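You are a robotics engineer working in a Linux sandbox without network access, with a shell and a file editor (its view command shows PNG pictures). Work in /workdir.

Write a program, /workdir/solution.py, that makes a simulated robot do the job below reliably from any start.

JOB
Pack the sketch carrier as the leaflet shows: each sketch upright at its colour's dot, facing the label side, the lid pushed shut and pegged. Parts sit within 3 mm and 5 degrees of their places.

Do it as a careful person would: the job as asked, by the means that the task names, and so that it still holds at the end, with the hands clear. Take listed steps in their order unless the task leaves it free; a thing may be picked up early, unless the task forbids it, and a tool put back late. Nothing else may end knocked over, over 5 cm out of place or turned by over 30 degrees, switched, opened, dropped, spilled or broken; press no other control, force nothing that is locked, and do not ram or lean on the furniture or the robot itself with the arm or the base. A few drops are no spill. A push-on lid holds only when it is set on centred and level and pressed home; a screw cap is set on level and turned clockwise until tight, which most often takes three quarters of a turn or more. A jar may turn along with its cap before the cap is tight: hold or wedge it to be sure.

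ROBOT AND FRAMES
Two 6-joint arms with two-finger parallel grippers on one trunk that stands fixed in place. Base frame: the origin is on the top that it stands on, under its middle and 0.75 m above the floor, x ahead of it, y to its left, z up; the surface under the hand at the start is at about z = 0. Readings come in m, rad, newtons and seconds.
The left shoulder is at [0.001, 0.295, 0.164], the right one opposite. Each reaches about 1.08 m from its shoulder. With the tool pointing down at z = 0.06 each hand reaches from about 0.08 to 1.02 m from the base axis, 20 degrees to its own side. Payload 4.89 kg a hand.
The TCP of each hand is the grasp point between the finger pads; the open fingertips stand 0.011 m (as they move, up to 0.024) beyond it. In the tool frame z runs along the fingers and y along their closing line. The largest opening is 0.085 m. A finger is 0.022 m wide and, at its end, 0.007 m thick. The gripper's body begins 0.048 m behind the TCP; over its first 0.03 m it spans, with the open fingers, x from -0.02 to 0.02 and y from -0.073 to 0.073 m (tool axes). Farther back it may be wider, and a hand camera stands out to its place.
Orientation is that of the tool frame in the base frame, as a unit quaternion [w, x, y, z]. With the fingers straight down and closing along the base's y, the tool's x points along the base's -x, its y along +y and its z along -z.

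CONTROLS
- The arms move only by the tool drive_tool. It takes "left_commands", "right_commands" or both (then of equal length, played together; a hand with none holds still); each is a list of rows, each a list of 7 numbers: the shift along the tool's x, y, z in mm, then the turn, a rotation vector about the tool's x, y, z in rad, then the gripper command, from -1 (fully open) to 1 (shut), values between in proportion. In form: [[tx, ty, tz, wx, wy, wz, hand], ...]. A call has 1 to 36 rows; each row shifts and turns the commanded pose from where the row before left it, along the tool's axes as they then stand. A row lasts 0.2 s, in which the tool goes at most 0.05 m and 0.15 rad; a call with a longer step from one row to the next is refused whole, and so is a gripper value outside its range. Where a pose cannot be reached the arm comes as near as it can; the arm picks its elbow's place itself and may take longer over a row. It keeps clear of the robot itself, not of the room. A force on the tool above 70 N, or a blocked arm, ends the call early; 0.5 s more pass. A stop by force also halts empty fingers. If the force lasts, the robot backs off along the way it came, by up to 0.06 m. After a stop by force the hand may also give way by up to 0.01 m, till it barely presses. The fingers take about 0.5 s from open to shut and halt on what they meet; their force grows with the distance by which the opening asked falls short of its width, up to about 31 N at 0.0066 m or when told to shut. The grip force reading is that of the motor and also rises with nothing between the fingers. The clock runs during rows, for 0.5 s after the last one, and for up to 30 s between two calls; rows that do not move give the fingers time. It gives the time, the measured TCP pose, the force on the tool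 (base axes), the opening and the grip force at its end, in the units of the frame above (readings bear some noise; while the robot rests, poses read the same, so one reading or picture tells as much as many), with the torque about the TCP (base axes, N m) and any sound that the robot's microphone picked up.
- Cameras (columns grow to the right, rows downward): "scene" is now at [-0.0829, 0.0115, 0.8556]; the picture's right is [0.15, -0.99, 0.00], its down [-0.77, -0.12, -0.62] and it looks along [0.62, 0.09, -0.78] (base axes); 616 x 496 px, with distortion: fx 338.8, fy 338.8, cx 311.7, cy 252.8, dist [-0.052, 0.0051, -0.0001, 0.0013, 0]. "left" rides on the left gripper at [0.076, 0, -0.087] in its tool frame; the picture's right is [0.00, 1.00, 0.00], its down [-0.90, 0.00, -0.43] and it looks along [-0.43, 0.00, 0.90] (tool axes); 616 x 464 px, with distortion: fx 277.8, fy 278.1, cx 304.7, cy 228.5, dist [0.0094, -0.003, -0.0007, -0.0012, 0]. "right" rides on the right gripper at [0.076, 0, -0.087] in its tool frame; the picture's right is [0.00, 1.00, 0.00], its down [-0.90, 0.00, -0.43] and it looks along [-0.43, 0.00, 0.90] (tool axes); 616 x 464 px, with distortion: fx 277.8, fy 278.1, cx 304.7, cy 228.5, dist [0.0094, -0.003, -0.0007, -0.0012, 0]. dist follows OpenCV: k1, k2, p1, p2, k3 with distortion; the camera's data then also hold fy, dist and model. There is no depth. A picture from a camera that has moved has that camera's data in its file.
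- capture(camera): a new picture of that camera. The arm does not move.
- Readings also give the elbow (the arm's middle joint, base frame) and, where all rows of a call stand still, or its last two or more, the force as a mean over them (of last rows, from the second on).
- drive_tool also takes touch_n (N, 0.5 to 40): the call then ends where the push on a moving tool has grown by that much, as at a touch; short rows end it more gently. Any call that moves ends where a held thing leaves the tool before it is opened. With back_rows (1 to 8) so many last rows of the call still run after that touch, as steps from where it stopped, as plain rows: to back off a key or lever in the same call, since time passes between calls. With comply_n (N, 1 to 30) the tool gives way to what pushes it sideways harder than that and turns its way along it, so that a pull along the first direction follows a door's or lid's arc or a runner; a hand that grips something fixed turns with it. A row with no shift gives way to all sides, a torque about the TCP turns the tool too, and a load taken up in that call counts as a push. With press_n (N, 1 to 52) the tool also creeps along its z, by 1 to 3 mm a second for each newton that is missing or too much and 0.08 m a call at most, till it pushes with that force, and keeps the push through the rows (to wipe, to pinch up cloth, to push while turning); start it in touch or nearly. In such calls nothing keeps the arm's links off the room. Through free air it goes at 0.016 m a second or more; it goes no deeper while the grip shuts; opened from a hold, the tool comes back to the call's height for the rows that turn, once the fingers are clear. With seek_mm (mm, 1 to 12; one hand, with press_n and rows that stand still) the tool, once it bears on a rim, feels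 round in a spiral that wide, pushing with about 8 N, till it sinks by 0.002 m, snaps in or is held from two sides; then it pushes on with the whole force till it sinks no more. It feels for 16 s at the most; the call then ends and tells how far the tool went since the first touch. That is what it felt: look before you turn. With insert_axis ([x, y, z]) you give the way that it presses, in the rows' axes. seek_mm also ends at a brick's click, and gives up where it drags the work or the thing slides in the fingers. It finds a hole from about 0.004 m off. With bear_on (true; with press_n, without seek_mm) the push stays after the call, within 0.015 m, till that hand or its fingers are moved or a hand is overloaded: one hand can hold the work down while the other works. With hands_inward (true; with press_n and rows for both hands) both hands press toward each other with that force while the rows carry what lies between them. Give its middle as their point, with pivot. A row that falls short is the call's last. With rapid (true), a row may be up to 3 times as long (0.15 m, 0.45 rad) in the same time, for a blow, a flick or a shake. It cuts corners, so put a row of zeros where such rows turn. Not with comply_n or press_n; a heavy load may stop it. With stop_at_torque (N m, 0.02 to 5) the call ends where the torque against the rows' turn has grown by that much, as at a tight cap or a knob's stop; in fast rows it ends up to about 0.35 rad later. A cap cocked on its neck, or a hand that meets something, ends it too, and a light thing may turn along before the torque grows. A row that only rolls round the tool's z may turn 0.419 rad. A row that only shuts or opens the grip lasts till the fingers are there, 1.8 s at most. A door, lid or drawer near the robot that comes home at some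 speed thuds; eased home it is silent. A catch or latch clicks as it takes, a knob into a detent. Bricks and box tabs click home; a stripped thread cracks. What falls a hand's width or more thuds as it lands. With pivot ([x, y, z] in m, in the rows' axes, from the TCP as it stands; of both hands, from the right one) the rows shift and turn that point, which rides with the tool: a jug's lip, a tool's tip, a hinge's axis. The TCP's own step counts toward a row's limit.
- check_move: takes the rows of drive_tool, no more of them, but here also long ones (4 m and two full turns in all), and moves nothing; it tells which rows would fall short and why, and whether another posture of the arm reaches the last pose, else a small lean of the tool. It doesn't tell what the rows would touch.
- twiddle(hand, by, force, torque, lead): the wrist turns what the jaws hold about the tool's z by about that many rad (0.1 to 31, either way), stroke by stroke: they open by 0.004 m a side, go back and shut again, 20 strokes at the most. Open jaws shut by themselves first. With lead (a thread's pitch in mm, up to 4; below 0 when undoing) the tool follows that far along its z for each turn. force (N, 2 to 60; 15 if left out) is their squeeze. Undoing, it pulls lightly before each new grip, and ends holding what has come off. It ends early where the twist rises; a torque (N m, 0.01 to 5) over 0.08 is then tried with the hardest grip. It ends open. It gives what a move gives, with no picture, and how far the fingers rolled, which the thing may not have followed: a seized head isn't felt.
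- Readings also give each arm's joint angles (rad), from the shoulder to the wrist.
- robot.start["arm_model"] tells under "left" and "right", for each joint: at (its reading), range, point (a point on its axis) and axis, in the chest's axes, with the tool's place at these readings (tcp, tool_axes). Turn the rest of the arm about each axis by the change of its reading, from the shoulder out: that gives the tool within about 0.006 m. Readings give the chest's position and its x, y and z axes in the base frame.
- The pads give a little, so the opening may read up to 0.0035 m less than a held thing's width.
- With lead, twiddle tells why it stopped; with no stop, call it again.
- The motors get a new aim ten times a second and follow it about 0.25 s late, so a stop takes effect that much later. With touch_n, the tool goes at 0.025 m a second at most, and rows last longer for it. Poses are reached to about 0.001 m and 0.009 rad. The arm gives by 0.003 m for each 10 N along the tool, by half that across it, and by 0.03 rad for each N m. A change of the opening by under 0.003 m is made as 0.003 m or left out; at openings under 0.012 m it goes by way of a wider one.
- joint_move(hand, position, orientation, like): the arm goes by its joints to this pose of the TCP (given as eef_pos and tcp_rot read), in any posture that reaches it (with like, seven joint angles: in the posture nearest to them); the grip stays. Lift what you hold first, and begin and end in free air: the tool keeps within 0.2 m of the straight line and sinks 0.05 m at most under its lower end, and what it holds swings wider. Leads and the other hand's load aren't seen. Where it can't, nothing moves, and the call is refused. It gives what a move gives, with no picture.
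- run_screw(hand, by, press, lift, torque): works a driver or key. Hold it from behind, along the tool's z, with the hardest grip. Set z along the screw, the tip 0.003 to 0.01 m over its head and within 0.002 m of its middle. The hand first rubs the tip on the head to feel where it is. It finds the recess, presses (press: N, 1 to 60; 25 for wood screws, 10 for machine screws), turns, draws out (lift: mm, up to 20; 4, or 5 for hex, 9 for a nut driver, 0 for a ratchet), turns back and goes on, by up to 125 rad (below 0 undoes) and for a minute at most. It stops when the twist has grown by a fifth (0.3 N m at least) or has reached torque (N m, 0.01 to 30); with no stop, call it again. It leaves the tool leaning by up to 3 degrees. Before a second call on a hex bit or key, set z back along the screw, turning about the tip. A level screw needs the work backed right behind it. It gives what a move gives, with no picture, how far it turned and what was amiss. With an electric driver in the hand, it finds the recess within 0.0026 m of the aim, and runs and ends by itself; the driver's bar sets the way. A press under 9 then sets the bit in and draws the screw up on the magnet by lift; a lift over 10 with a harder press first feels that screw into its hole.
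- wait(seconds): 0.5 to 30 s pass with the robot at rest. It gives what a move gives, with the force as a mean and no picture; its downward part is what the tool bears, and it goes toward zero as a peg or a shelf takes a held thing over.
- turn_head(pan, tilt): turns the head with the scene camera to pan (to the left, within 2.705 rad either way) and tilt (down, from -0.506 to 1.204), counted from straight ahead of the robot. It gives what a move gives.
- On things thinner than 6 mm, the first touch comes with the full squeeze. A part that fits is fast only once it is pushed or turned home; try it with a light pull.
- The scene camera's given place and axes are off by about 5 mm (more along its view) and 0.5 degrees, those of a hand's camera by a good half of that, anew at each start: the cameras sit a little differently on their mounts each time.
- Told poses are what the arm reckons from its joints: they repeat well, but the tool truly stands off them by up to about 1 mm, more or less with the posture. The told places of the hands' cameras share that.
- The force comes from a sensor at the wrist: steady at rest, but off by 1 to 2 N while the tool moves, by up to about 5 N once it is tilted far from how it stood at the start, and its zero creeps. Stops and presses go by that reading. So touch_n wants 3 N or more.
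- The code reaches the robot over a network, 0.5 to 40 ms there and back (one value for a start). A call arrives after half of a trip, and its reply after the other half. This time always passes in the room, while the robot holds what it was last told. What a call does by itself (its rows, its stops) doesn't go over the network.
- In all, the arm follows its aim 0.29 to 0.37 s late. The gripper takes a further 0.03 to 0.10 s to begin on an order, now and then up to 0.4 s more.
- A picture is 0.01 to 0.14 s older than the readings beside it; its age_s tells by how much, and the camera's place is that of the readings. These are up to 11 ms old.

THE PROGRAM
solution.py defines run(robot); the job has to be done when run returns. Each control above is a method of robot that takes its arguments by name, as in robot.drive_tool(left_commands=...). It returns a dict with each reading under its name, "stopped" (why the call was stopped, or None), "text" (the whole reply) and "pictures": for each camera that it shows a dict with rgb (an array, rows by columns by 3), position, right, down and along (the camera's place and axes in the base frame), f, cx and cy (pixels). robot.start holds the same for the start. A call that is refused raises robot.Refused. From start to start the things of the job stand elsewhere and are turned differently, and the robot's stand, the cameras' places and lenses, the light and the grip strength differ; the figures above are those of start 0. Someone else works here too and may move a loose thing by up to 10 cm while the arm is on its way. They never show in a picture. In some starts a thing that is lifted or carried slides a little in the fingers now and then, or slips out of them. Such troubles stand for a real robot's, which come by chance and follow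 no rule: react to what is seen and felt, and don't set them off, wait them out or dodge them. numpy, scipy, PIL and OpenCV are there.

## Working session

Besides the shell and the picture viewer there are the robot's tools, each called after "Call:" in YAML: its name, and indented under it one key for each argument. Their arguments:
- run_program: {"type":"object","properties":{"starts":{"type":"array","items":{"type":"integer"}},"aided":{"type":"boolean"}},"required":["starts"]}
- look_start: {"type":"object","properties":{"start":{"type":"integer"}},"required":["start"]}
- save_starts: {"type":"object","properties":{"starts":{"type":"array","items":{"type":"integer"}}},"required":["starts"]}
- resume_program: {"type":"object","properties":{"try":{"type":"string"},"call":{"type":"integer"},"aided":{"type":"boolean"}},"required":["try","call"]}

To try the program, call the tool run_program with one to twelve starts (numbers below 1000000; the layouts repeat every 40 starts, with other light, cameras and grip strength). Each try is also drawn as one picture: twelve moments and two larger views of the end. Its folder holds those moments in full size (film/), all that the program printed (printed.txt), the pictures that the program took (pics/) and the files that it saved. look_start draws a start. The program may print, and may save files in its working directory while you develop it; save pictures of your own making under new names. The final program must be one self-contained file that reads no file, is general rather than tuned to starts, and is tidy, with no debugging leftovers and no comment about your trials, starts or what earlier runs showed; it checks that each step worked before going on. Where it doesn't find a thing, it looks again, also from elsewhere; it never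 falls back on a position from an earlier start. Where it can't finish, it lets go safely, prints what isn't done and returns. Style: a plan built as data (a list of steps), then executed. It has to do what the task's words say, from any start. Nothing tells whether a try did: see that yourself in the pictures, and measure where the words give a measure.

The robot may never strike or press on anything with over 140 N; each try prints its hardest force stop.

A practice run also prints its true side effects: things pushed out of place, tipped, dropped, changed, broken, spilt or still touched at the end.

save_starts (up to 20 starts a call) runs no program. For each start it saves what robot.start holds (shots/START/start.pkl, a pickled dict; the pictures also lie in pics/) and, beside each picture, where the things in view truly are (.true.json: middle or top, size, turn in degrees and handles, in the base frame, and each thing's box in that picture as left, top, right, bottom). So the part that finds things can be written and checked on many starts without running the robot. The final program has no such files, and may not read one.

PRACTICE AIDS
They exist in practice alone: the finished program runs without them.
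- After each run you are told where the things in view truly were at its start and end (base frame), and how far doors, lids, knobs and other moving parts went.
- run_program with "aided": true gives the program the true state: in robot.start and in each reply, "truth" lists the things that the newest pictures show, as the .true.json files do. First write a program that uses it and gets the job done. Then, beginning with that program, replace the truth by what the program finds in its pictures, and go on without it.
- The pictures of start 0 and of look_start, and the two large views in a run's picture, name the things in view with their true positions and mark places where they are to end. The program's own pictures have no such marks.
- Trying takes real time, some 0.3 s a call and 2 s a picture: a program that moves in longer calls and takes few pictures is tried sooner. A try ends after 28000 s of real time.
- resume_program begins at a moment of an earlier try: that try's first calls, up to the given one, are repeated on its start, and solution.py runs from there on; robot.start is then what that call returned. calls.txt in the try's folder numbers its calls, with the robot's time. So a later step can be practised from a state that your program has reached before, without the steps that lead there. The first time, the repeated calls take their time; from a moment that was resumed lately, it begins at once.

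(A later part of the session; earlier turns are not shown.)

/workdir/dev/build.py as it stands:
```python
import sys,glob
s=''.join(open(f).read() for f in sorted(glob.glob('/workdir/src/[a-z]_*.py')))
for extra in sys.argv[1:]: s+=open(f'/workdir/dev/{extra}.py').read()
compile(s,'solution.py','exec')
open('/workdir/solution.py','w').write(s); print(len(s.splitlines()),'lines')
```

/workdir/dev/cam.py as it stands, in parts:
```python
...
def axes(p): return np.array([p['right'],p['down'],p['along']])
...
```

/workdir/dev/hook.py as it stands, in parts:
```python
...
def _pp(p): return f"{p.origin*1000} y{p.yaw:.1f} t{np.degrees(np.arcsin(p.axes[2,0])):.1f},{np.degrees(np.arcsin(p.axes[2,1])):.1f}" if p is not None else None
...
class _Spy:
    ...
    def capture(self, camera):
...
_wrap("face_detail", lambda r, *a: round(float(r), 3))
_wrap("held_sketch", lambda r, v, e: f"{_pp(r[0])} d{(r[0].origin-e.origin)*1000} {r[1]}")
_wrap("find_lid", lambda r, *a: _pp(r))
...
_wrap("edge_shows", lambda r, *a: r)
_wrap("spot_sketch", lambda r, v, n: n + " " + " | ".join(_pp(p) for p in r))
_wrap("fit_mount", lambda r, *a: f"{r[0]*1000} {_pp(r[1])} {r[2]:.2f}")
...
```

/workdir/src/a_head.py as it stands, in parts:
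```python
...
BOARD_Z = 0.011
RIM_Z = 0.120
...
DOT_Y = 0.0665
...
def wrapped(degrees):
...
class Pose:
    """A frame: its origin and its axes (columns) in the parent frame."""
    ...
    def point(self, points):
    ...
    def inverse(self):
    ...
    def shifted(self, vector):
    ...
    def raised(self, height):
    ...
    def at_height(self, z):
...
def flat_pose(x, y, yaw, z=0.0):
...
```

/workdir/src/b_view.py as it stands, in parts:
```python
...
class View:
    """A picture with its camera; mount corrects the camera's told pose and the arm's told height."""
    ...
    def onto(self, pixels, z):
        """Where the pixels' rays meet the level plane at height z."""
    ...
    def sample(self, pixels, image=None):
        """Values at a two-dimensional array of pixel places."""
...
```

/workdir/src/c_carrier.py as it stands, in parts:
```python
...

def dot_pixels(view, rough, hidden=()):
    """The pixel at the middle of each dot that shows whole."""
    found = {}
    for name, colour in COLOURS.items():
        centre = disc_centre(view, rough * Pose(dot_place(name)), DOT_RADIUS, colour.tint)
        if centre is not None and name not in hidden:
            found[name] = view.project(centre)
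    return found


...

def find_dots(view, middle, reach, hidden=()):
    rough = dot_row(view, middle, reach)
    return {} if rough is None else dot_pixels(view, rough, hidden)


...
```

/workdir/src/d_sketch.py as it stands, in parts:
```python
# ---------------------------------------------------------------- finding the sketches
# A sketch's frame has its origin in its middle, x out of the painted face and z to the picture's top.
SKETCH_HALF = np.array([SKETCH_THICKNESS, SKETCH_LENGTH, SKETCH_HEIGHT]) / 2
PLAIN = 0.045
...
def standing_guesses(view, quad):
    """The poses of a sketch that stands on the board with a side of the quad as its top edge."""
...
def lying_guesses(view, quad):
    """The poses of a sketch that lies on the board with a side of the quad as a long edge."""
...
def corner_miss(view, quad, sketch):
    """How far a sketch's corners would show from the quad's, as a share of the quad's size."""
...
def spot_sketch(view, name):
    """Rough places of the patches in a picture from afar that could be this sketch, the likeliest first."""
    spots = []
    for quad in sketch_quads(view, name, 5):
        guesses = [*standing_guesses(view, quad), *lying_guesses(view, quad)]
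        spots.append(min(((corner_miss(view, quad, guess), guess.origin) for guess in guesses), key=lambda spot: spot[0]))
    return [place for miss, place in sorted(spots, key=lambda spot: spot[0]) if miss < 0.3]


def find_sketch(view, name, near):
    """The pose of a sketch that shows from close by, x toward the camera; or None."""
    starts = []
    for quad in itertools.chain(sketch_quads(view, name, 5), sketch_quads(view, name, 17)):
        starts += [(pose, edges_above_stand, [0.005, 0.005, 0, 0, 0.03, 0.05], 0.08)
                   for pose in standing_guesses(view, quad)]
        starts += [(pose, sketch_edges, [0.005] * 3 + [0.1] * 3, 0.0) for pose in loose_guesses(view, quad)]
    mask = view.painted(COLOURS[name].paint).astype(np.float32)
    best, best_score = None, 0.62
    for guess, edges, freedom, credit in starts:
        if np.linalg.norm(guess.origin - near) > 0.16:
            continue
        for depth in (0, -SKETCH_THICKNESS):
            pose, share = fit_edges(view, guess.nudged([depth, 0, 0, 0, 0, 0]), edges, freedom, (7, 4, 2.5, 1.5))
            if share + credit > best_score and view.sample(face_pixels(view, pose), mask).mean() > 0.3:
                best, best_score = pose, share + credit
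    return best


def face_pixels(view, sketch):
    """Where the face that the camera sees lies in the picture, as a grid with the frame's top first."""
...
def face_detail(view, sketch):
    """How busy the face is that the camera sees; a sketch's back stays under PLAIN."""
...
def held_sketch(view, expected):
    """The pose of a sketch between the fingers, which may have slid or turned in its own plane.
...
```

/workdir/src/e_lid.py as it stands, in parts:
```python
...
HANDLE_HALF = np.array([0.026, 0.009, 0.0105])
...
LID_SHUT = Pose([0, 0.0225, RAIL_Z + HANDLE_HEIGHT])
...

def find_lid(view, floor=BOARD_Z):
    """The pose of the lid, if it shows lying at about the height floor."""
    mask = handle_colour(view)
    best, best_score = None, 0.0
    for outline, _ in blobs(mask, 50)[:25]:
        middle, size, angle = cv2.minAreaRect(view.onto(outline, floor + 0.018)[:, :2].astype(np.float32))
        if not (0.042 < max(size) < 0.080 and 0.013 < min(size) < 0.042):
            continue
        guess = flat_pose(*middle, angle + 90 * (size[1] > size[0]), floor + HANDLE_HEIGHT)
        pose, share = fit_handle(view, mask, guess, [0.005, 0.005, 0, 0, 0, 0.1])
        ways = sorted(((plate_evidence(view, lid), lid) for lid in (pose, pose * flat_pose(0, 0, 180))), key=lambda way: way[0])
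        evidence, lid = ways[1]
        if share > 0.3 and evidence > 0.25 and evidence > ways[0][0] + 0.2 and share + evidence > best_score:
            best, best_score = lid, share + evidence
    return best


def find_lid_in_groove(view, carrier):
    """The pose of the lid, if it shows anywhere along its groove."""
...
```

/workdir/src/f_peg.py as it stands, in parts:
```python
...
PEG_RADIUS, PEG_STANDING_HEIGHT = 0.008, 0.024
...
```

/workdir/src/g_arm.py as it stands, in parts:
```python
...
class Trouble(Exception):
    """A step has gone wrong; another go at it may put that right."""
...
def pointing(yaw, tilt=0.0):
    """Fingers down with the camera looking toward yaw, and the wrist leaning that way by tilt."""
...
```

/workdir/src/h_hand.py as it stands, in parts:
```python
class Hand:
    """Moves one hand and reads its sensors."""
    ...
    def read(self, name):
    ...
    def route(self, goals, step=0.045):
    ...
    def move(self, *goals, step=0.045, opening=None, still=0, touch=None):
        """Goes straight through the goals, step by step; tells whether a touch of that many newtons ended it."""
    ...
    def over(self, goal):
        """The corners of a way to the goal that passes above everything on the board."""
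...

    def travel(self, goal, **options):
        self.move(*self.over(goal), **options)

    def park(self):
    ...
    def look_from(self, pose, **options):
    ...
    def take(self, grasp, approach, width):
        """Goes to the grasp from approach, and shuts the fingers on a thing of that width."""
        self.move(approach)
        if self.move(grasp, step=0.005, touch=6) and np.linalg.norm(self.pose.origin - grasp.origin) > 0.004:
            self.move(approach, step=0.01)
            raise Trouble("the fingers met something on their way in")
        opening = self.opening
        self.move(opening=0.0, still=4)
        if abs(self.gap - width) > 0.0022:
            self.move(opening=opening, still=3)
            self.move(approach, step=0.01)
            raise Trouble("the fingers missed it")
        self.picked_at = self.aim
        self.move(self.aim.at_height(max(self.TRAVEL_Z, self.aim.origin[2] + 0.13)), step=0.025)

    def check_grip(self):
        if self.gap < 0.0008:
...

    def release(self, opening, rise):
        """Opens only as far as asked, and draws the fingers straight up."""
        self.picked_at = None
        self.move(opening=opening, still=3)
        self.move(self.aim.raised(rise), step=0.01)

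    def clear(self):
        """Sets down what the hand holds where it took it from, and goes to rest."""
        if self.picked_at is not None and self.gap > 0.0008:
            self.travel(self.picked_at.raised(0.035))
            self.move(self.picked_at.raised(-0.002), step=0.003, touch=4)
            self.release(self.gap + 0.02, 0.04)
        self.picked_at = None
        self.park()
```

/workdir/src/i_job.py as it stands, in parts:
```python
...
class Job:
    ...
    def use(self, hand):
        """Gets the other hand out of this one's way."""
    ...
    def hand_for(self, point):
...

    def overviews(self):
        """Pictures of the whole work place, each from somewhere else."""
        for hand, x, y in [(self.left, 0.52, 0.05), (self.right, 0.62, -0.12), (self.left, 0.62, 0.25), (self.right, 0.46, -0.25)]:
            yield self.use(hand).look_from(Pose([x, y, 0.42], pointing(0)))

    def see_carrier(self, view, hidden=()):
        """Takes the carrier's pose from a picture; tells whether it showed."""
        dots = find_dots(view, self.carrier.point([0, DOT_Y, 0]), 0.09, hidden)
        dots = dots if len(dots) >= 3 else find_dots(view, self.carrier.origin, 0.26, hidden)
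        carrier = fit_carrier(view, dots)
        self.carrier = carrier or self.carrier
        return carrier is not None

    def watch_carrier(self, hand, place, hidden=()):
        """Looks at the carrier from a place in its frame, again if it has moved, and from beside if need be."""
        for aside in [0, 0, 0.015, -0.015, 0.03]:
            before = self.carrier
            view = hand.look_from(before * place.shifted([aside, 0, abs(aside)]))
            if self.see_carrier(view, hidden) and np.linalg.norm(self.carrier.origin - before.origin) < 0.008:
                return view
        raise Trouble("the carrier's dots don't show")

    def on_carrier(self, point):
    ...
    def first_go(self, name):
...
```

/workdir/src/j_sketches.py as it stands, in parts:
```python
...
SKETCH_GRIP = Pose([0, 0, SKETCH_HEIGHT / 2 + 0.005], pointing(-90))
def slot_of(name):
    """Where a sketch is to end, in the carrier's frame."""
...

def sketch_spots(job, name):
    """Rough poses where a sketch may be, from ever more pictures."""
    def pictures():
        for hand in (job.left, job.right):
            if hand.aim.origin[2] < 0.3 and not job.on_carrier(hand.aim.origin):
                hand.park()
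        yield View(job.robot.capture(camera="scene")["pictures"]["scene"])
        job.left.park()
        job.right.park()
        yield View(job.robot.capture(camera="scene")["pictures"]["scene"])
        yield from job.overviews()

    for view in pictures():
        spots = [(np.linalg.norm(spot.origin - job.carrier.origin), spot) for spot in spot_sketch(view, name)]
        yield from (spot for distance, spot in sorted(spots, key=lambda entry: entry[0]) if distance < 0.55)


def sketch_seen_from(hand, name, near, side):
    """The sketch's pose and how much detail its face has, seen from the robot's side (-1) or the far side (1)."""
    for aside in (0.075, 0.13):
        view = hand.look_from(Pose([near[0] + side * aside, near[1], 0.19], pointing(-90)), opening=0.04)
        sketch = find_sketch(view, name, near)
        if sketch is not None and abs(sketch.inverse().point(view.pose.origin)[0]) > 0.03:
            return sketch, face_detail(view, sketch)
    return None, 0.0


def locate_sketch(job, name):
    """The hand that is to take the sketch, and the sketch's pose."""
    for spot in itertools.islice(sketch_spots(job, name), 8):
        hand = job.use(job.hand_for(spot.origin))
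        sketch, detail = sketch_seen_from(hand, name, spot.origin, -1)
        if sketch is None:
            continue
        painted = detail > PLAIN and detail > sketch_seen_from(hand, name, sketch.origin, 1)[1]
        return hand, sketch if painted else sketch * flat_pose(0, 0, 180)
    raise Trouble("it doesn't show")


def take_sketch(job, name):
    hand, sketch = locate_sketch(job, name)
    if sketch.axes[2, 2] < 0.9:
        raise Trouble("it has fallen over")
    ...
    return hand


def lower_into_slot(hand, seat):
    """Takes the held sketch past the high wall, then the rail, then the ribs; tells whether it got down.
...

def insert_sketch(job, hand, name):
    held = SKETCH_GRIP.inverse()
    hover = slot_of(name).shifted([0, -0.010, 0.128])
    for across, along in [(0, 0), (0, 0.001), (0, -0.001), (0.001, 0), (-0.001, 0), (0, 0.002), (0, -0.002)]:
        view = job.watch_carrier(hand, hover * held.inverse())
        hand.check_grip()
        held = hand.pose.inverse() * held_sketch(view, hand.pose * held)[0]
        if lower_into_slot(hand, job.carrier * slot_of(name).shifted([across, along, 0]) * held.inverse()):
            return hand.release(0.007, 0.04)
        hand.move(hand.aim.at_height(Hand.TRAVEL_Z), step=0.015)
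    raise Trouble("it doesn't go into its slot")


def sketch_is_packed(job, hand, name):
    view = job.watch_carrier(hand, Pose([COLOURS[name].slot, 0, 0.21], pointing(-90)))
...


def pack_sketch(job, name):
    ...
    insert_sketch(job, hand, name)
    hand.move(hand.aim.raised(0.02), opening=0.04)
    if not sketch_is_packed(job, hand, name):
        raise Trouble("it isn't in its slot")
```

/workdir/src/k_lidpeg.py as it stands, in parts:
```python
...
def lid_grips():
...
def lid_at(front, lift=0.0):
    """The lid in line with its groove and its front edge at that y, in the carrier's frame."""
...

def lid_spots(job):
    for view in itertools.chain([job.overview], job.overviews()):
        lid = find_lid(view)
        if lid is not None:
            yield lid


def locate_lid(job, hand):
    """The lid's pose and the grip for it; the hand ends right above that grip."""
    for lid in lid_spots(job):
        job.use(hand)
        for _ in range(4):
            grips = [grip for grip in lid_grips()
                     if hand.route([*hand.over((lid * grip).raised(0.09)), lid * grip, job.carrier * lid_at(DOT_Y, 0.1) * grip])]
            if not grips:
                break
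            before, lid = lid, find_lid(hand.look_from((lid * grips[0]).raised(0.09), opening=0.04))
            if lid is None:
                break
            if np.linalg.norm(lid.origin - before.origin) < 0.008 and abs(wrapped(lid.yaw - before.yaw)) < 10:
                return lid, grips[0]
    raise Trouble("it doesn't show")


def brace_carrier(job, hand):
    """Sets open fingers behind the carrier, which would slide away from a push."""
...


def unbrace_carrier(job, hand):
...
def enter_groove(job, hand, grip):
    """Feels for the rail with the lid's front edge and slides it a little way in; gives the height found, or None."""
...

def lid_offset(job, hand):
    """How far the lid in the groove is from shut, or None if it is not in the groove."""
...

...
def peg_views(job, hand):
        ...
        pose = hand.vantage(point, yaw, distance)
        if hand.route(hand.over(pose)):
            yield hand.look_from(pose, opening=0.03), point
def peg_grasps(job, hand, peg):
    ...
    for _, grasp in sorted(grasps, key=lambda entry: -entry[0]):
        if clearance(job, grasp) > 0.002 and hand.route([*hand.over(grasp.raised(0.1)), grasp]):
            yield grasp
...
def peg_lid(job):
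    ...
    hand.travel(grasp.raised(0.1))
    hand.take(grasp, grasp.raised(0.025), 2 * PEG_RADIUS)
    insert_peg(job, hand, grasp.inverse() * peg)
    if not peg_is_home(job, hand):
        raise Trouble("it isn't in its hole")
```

View /workdir/dev/m.png

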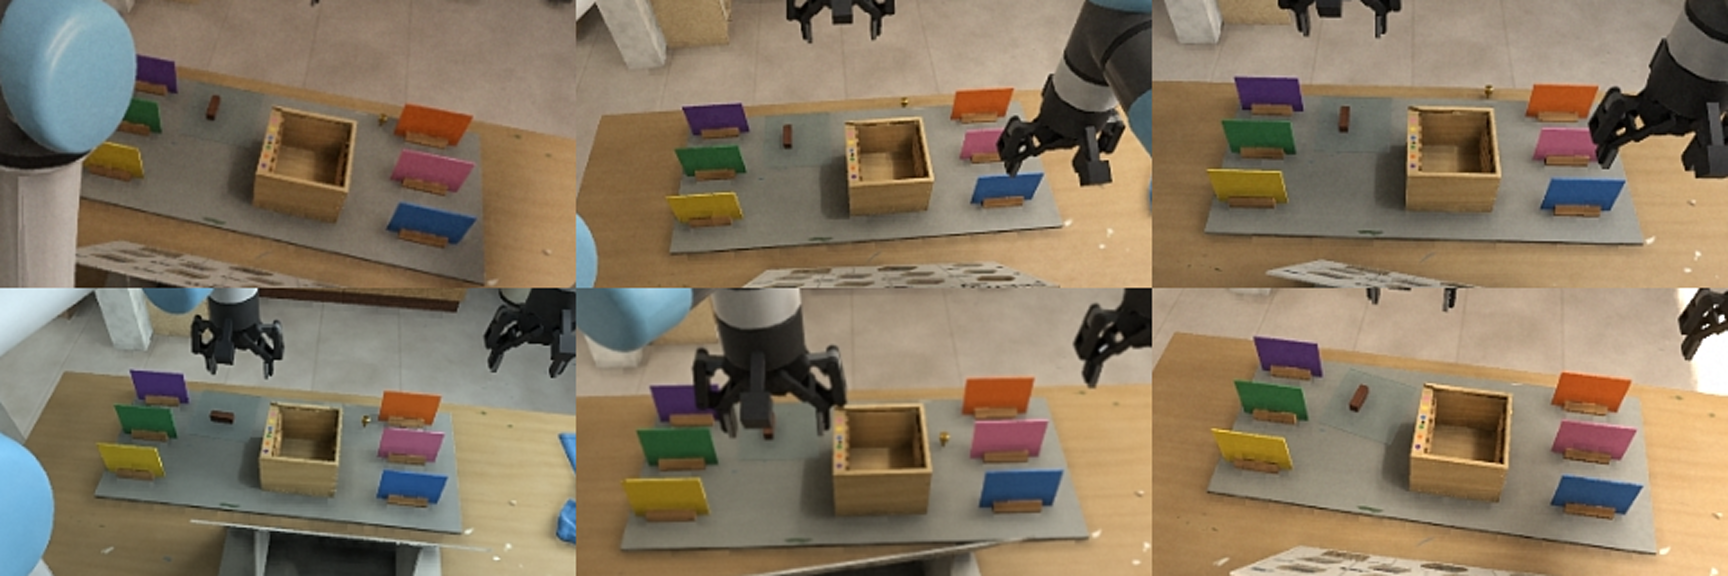

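```bash
cd /workdir; cat > dev/ed.py <<'E'
def sub(f,a,b):
    f='/workdir/src/'+f; s=open(f).read(); assert s.count(a)==1,(f,a,s.count(a)); open(f,'w').write(s.replace(a,b))
def between(f,a,b,new):
    f='/workdir/src/'+f; s=open(f).read(); i=s.index(a); j=s.index(b,i) if b else len(s); open(f,'w').write(s[:i]+new+s[j:])
E
python3 - <<'E'
exec(open('dev/ed.py').read())
d='d_sketch.py'
sub(d,'''        guesses = [*standing_guesses(view, quad), *lying_guesses(view, quad)]
        spots.append(min(((corner_miss(view, quad, guess), guess.origin) for guess in guesses), key=lambda spot: spot[0]))
''','''        guesses = [*standing_guesses(view, quad), *lying_guesses(view, quad)]
        misses = [corner_miss(view, quad, guess) - 0.05 * guess.axes[2, 2] for guess in guesses]
        spots.append((min(misses), guesses[np.argmin(misses)].origin))
''')
sub(d,'''            if share + credit > best_score and view.sample(face_pixels(view, pose), mask).mean() > 0.3:
''','''            lowest = pose.origin[2] - np.abs(pose.axes[2]) @ SKETCH_HALF
            if share + credit > best_score and lowest > -0.008 and view.sample(face_pixels(view, pose), mask).mean() > 0.3:
''')
sub(d,"[0.005, 0.005, 0, 0, 0.03, 0.05], 0.08)","[0.005, 0.005, 0, 0, 0.03, 0.05], 0.12)")
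j='j_sketches.py'
between(j,"def sketch_spots(","def take_sketch(",'''def sketch_spots(job, name):
    """Rough places where a sketch may be, from ever more pictures."""
    def pictures():
        yield job.scene()
        job.left.park()
        job.right.park()
        yield job.scene()
        yield from job.overviews()

    for view in pictures():
        spots = [spot for spot in spot_sketch(view, name) if np.linalg.norm(spot - job.carrier.origin) < 0.55]
        yield from spots[:2]


def sketch_seen_from(hand, name, near, side):
    """The sketch's pose and how much detail its face has, seen from the robot's side (-1) or the far side (1)."""
    for aside in (0.09, 0.14, 0.09):
        pose = Pose(near + [side * aside, -0.03, 0], pointing(-90)).at_height(0.21)
        if not hand.reaches(pose):
            continue
        view = hand.look_from(pose, opening=0.015)
        sketch = find_sketch(view, name, near)
        if sketch is not None:
            off, near = np.linalg.norm((sketch.origin - near)[:2]), sketch.origin
            if off < 0.03:
                return sketch, face_detail(view, sketch)
    return None, 0.0


def locate_sketch(job, name):
    """The hand that is to take the sketch, and the sketch's pose."""
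    for spot in sketch_spots(job, name):
        hand = job.use(job.hand_for(spot))
        sketch, detail = sketch_seen_from(hand, name, spot, -1)
        if sketch is not None:
            painted = detail > PLAIN and detail > sketch_seen_from(hand, name, sketch.origin, 1)[1]
            return hand, sketch if painted else sketch * flat_pose(0, 0, 180)
    raise Trouble("it doesn't show")


''')
between(j,"def insert_sketch(","def sketch_is_packed(",'''def insert_sketch(job, hand, name):
    hover = slot_of(name).shifted([0, -0.010, 0.128]) * SKETCH_GRIP
    for across, along in [(0, 0), (0, 0.001), (0, -0.001), (0.001, 0), (-0.001, 0), (0, 0.002), (0, -0.002)]:
        view = job.watch_carrier(hand, hover)
        hand.check_grip()
        grip = held_sketch(view, hand.pose * SKETCH_GRIP.inverse()).inverse() * hand.pose
        if lower_into_slot(hand, job.carrier * slot_of(name).shifted([across, along, 0]) * grip):
            return hand.release(0.007, 0.04, -0.0012 * job.carrier.axes[:, 0])
        hand.move(hand.aim.at_height(Hand.TRAVEL_Z), step=0.015)
    raise Trouble("it doesn't go into its slot")


''')
sub(j,'''    hand.move(hand.aim.raised(0.02), opening=0.04)
''','''    hand.move(hand.aim.raised(0.02), opening=0.06)
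''')
h='h_hand.py'
sub(h,'''    def travel(self''','''    def reaches(self, *goals):
        return self.route([*self.over(goals[0]), *goals[1:]]) is not None

    def travel(self''')
between(h,"    def release(","    def clear(",'''    def release(self, opening, rise, aside=0.0):
        """Opens only as far as asked, giving way a little to one side, and draws the fingers straight up."""
        self.picked_at = None
        self.move(self.aim.shifted(aside), opening=opening, still=3)
        self.move(self.aim.raised(rise), step=0.01)

''')
sub('i_job.py','''    def overviews(self):''','''    def scene(self):
        return View(self.robot.capture(camera="scene")["pictures"]["scene"])

    def overviews(self):''')
sub('e_lid.py','''def find_lid(view, floor=BOARD_Z):
    """The pose of the lid, if it shows lying at about the height floor."""''','''def find_lid(view, barred, floor=BOARD_Z):
    """The pose of the lid, if it shows lying at about the height floor, and not at a barred point."""''')
sub('e_lid.py','''0.013 < min(size) < 0.042):
            continue''','''0.013 < min(size) < 0.042) or barred(view.onto(outline.mean(0), RIM_Z)[0]):
            continue''')
k='k_lidpeg.py'
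between(k,"def lid_spots(","def brace_carrier(",'''def lid_spots(job):
    for view in itertools.chain([job.overview], job.overviews()):
        lid = find_lid(view, job.on_carrier)
        if lid is not None and not job.on_carrier(lid.origin):
            yield lid


def locate_lid(job, hand):
    """The lid's pose and the grip for it; the hand ends right above that grip."""
    for lid in lid_spots(job):
        job.use(hand)
        for _ in range(4):
            grips = [grip for grip in lid_grips() if hand.reaches((lid * grip).raised(0.12), lid * grip, job.carrier * lid_at(DOT_Y, 0.1) * grip)]
            if not grips:
                break
            before, lid = lid, find_lid(hand.look_from((lid * grips[0]).raised(0.12), opening=0.04), job.on_carrier)
            if lid is None:
                break
            if np.linalg.norm(lid.origin - before.origin) < 0.008 and abs(wrapped(lid.yaw - before.yaw)) < 10:
                return lid, grips[0]
    raise Trouble("it doesn't show")


''')
between(k,"def lid_offset(","# ------",'''def lid_in_groove(job, hand):
    """The lid's pose in the carrier's frame, or None if it is not in its groove."""
    for yaw in (0, 20):
        view = job.watch_carrier(hand, Pose([0, 0.04, 0.23], pointing(yaw)), opening=0.04)
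        lid = find_lid_in_groove(view, job.carrier)
        if lid is not None:
            return job.carrier.inverse() * lid
    return None


def is_shut(lid):
    return lid is not None and lid.origin[1] - LID_SHUT.origin[1] < 0.002


def bring_lid(job, hand, helper):
    """Takes the lid up and starts it in its groove; gives the hand's pose with the lid shut, in the carrier's frame."""
    lid, grip = locate_lid(job, hand)
    hand.take(lid * grip, (lid * grip).raised(0.025), 2 * HANDLE_HALF[1])
    hand.lift()
    hand.travel(job.carrier * lid_at(0.095, 0.035) * grip)
    brace_carrier(job, helper)
    for _ in range(3):
        job.watch_carrier(hand, lid_at(0.095, 0.035) * grip)
        hand.check_grip()
        lift = enter_groove(job, hand, grip)
        if lift is not None:
            hand.picked_at = None
            return LID_SHUT.raised(lift) * grip
        hand.move(job.carrier * lid_at(0.095, 0.02) * grip, step=0.005)
    raise Trouble("it doesn't go into its groove")


def regrip_lid(job, hand, helper, lid):
    """Takes hold of the lid in its groove; gives the hand's pose with the lid shut, in the carrier's frame."""
    grip = lid_grips()[0]
    brace_carrier(job, helper)
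    hand.take(job.carrier * lid * grip, (job.carrier * lid * grip).raised(0.025), 2 * HANDLE_HALF[1])
    return LID_SHUT * grip


def shut_lid(job):
    hand, helper = job.left, job.right
    lid = None if job.first_go("lid") else lid_in_groove(job, job.use(hand))
    if is_shut(lid):
        return
    shut = bring_lid(job, hand, helper) if lid is None else regrip_lid(job, hand, helper, lid)
    if not hand.move(job.carrier * shut.shifted([0, 0.008, 0]), step=0.005, touch=14):
        hand.move(job.carrier * shut.shifted([0, -0.012, 0]), step=0.002, touch=12)
    hand.release(0.04, 0.03)
    unbrace_carrier(job, helper)
    if not is_shut(lid_in_groove(job, hand)):
        raise Trouble("it isn't shut")


''')
sub('i_job.py','''    def watch_carrier(self, hand, place, hidden=()):''','''    def watch_carrier(self, hand, place, **options):''')
sub('i_job.py','''abs(aside)]))
            if self.see_carrier(view, hidden) and''','''abs(aside)]), **options)
            if self.see_carrier(view) and''')
sub('i_job.py','''    def see_carrier(self, view, hidden=()):''','''    def see_carrier(self, view):''')
sub('i_job.py','''0.09, hidden)
        dots = dots if len(dots) >= 3 else find_dots(view, self.carrier.origin, 0.26, hidden)''','''0.09)
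        dots = dots if len(dots) >= 3 else find_dots(view, self.carrier.origin, 0.26)''')
sub('c_carrier.py','def dot_pixels(view, rough, hidden=()):','def dot_pixels(view, rough):')
sub('c_carrier.py',' and name not in hidden:',':')
sub('c_carrier.py','def find_dots(view, middle, reach, hidden=()):','def find_dots(view, middle, reach):')
sub('c_carrier.py','dot_pixels(view, rough, hidden)','dot_pixels(view, rough)')
sub(h,'''            raise Trouble("the fingers missed it")
        self.picked_at = self.aim
''','''            raise Trouble("the fingers missed it")

    def lift(self):
        self.picked_at = self.aim
''')
sub(h,'''            self.release(self.gap + 0.02, 0.04)
        self.picked_at = None
''','''        if self.opening == 0:
            self.release(self.gap + 0.01, 0.04)
''')
sub(j,'''SKETCH_THICKNESS)
    return hand''','''SKETCH_THICKNESS)
    hand.lift()
    return hand''')
sub(k,'''2 * PEG_RADIUS)
''','''2 * PEG_RADIUS)
    hand.lift()
''')
sub(k,"if hand.route(hand.over(pose)):","if hand.reaches(pose):")
sub(k,"hand.route([*hand.over(grasp.raised(0.1)), grasp])","hand.reaches(grasp.raised(0.1), grasp)")
s=open('dev/hook.py').read()
s=s.replace('''f"{_pp(r[0])} d{(r[0].origin-e.origin)*1000} {r[1]}")''','''f"{_pp(r)} d{(r.origin-e.origin)*1000}")''').replace('''" | ".join(_pp(p) for p in r))''','''" | ".join(str(p*1000) for p in r))''')
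open('dev/hook.py','w').write(s)
E
python3 dev/build.py hook
```

```text
1375 lines
```

Call:
run_program:
  starts: [0,3,5,8]
  aided: true

```text
start 0: the program ran to its end; ended at 359 s after 203 calls; force stops 0; side effects: none; picture: runs/014_start0/film.png
truly, at the start (base frame, m): pink sea sketch middle [0.561, -0.22, 0.056], turned 90.0 degrees; yellow sea sketch middle [0.451, 0.355, 0.056], turned 90.0 degrees; blue sea sketch middle [0.451, -0.22, 0.056], turned 90.0 degrees; green sea sketch middle [0.561, 0.355, 0.056], turned 90.0 degrees; orange sea sketch middle [0.671, -0.22, 0.056], turned 90.0 degrees; purple sea sketch middle [0.671, 0.355, 0.056], turned 90.0 degrees; sliding lid middle [0.638, 0.186, 0.023], turned 90.0 degrees; locking peg middle [0.62, -0.08, 0.027], turned 16.0 degrees; sketch carrier middle [0.515, 0.006, 0.065], turned 90.0 degrees; sketch carrier work board middle [0.55, 0.05, 0.015], turned 90.0 degrees; sketch carrier leaflet middle [0.232, -0.02, 0.133], turned 101.0 degrees
truly, at the end (base frame, m): pink sea sketch middle [0.576, -0.005, 0.062], turned 92.0 degrees; yellow sea sketch middle [0.556, -0.004, 0.062], turned 92.0 degrees; blue sea sketch middle [0.536, -0.006, 0.062], turned 92.0 degrees; green sea sketch middle [0.516, -0.005, 0.062], turned 92.0 degrees; orange sea sketch middle [0.496, -0.008, 0.062], turned 92.0 degrees; purple sea sketch middle [0.476, -0.007, 0.062], turned 92.0 degrees; sliding lid middle [0.526, 0.004, 0.122], turned 92.0 degrees; locking peg middle [0.524, 0.067, 0.113], turned -30.0 degrees
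The carrier is packed, shut and pegged.

start 3: the program ran to its end; ended at 341 s after 203 calls; force stops 0; side effects: none; picture: runs/014_start3/film.png
truly, at the start (base frame, m): pink sea sketch middle [0.561, -0.22, 0.056], turned 90.0 degrees; yellow sea sketch middle [0.451, 0.355, 0.056], turned 90.0 degrees; blue sea sketch middle [0.451, -0.22, 0.056], turned 90.0 degrees; green sea sketch middle [0.561, 0.355, 0.056], turned 90.0 degrees; orange sea sketch middle [0.671, -0.22, 0.056], turned 90.0 degrees; purple sea sketch middle [0.671, 0.355, 0.056], turned 90.0 degrees; sliding lid middle [0.638, 0.186, 0.023], turned 90.0 degrees; locking peg middle [0.653, -0.124, 0.027], turned 125.0 degrees; sketch carrier middle [0.515, 0.006, 0.065], turned 90.0 degrees; sketch carrier work board middle [0.55, 0.05, 0.015], turned 90.0 degrees; sketch carrier leaflet middle [0.245, -0.01, 0.133], turned 94.0 degrees
truly, at the end (base frame, m): pink sea sketch middle [0.571, -0.004, 0.062], turned 92.0 degrees; yellow sea sketch middle [0.551, -0.005, 0.062], turned 92.0 degrees; blue sea sketch middle [0.531, -0.006, 0.062], turned 92.0 degrees; green sea sketch middle [0.511, -0.006, 0.062], turned 92.0 degrees; orange sea sketch middle [0.491, -0.008, 0.062], turned 92.0 degrees; purple sea sketch middle [0.472, -0.008, 0.062], turned 92.0 degrees; sliding lid middle [0.522, 0.004, 0.122], turned 92.0 degrees; locking peg middle [0.519, 0.067, 0.113], turned 126.0 degrees
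The carrier is packed, shut and pegged.

start 5: the program ran to its end; ended at 660 s after 402 calls; force stops 0; side effects: none; picture: runs/014_start5/film.png
truly, at the start (base frame, m): pink sea sketch middle [0.561, -0.22, 0.056], turned 90.0 degrees; yellow sea sketch middle [0.451, 0.355, 0.056], turned 90.0 degrees; blue sea sketch middle [0.451, -0.22, 0.056], turned 90.0 degrees; green sea sketch middle [0.561, 0.355, 0.056], turned 90.0 degrees; orange sea sketch middle [0.671, -0.22, 0.056], turned 90.0 degrees; purple sea sketch middle [0.671, 0.355, 0.056], turned 90.0 degrees; sliding lid middle [0.638, 0.186, 0.023], turned 90.0 degrees; locking peg middle [0.627, -0.118, 0.027], turned 137.0 degrees; sketch carrier middle [0.515, 0.006, 0.065], turned 90.0 degrees; sketch carrier work board middle [0.55, 0.05, 0.015], turned 90.0 degrees; sketch carrier leaflet middle [0.225, -0.001, 0.133], turned 96.0 degrees
truly, at the end (base frame, m): pink sea sketch middle [0.569, -0.005, 0.062], turned 91.0 degrees; yellow sea sketch middle [0.549, -0.005, 0.062], turned 91.0 degrees; blue sea sketch middle [0.53, -0.006, 0.062], turned 91.0 degrees; green sea sketch middle [0.51, -0.007, 0.062], turned 91.0 degrees; orange sea sketch middle [0.489, -0.007, 0.062], turned 91.0 degrees; purple sea sketch middle [0.469, -0.007, 0.062], turned 91.0 degrees; sliding lid middle [0.519, 0.005, 0.122], turned 91.0 degrees; locking peg middle [0.518, 0.066, 0.113], turned 138.0 degrees
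peg the lid: it doesn't go into its hole
peg the lid: it doesn't go into its hole
The carrier is packed, shut and pegged.

start 8: the program ran to its end; ended at 353 s after 207 calls; force stops 0; side effects: none; picture: runs/014_start8/film.png
truly, at the start (base frame, m): pink sea sketch middle [0.511, -0.32, 0.056], turned 90.0 degrees; yellow sea sketch middle [0.401, 0.255, 0.056], turned 90.0 degrees; blue sea sketch middle [0.401, -0.32, 0.056], turned 90.0 degrees; green sea sketch middle [0.511, 0.255, 0.056], turned 90.0 degrees; orange sea sketch middle [0.621, -0.32, 0.056], turned 90.0 degrees; purple sea sketch middle [0.621, 0.255, 0.056], turned 90.0 degrees; sliding lid middle [0.588, 0.086, 0.023], turned 90.0 degrees; locking peg middle [0.67, -0.159, 0.016], turned -56.0 degrees; sketch carrier leaflet middle [0.186, -0.064, 0.133], turned 88.0 degrees; sketch carrier middle [0.465, -0.094, 0.065], turned 90.0 degrees; sketch carrier work board middle [0.5, -0.05, 0.015], turned 90.0 degrees
truly, at the end (base frame, m): pink sea sketch middle [0.521, -0.108, 0.062], turned 90.0 degrees; yellow sea sketch middle [0.501, -0.108, 0.062], turned 90.0 degrees; blue sea sketch middle [0.481, -0.108, 0.062], turned 90.0 degrees; green sea sketch middle [0.462, -0.108, 0.062], turned 90.0 degrees; orange sea sketch middle [0.441, -0.109, 0.062], turned 90.0 degrees; purple sea sketch middle [0.421, -0.109, 0.062], turned 90.0 degrees; sliding lid middle [0.471, -0.098, 0.122], turned 90.0 degrees; locking peg middle [0.47, -0.036, 0.113], turned -56.0 degrees; sketch carrier middle [0.471, -0.102, 0.065], turned 90.0 degrees; sketch carrier leaflet middle [0.206, -0.071, 0.133], turned 93.0 degrees
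The carrier is packed, shut and pegged.
```

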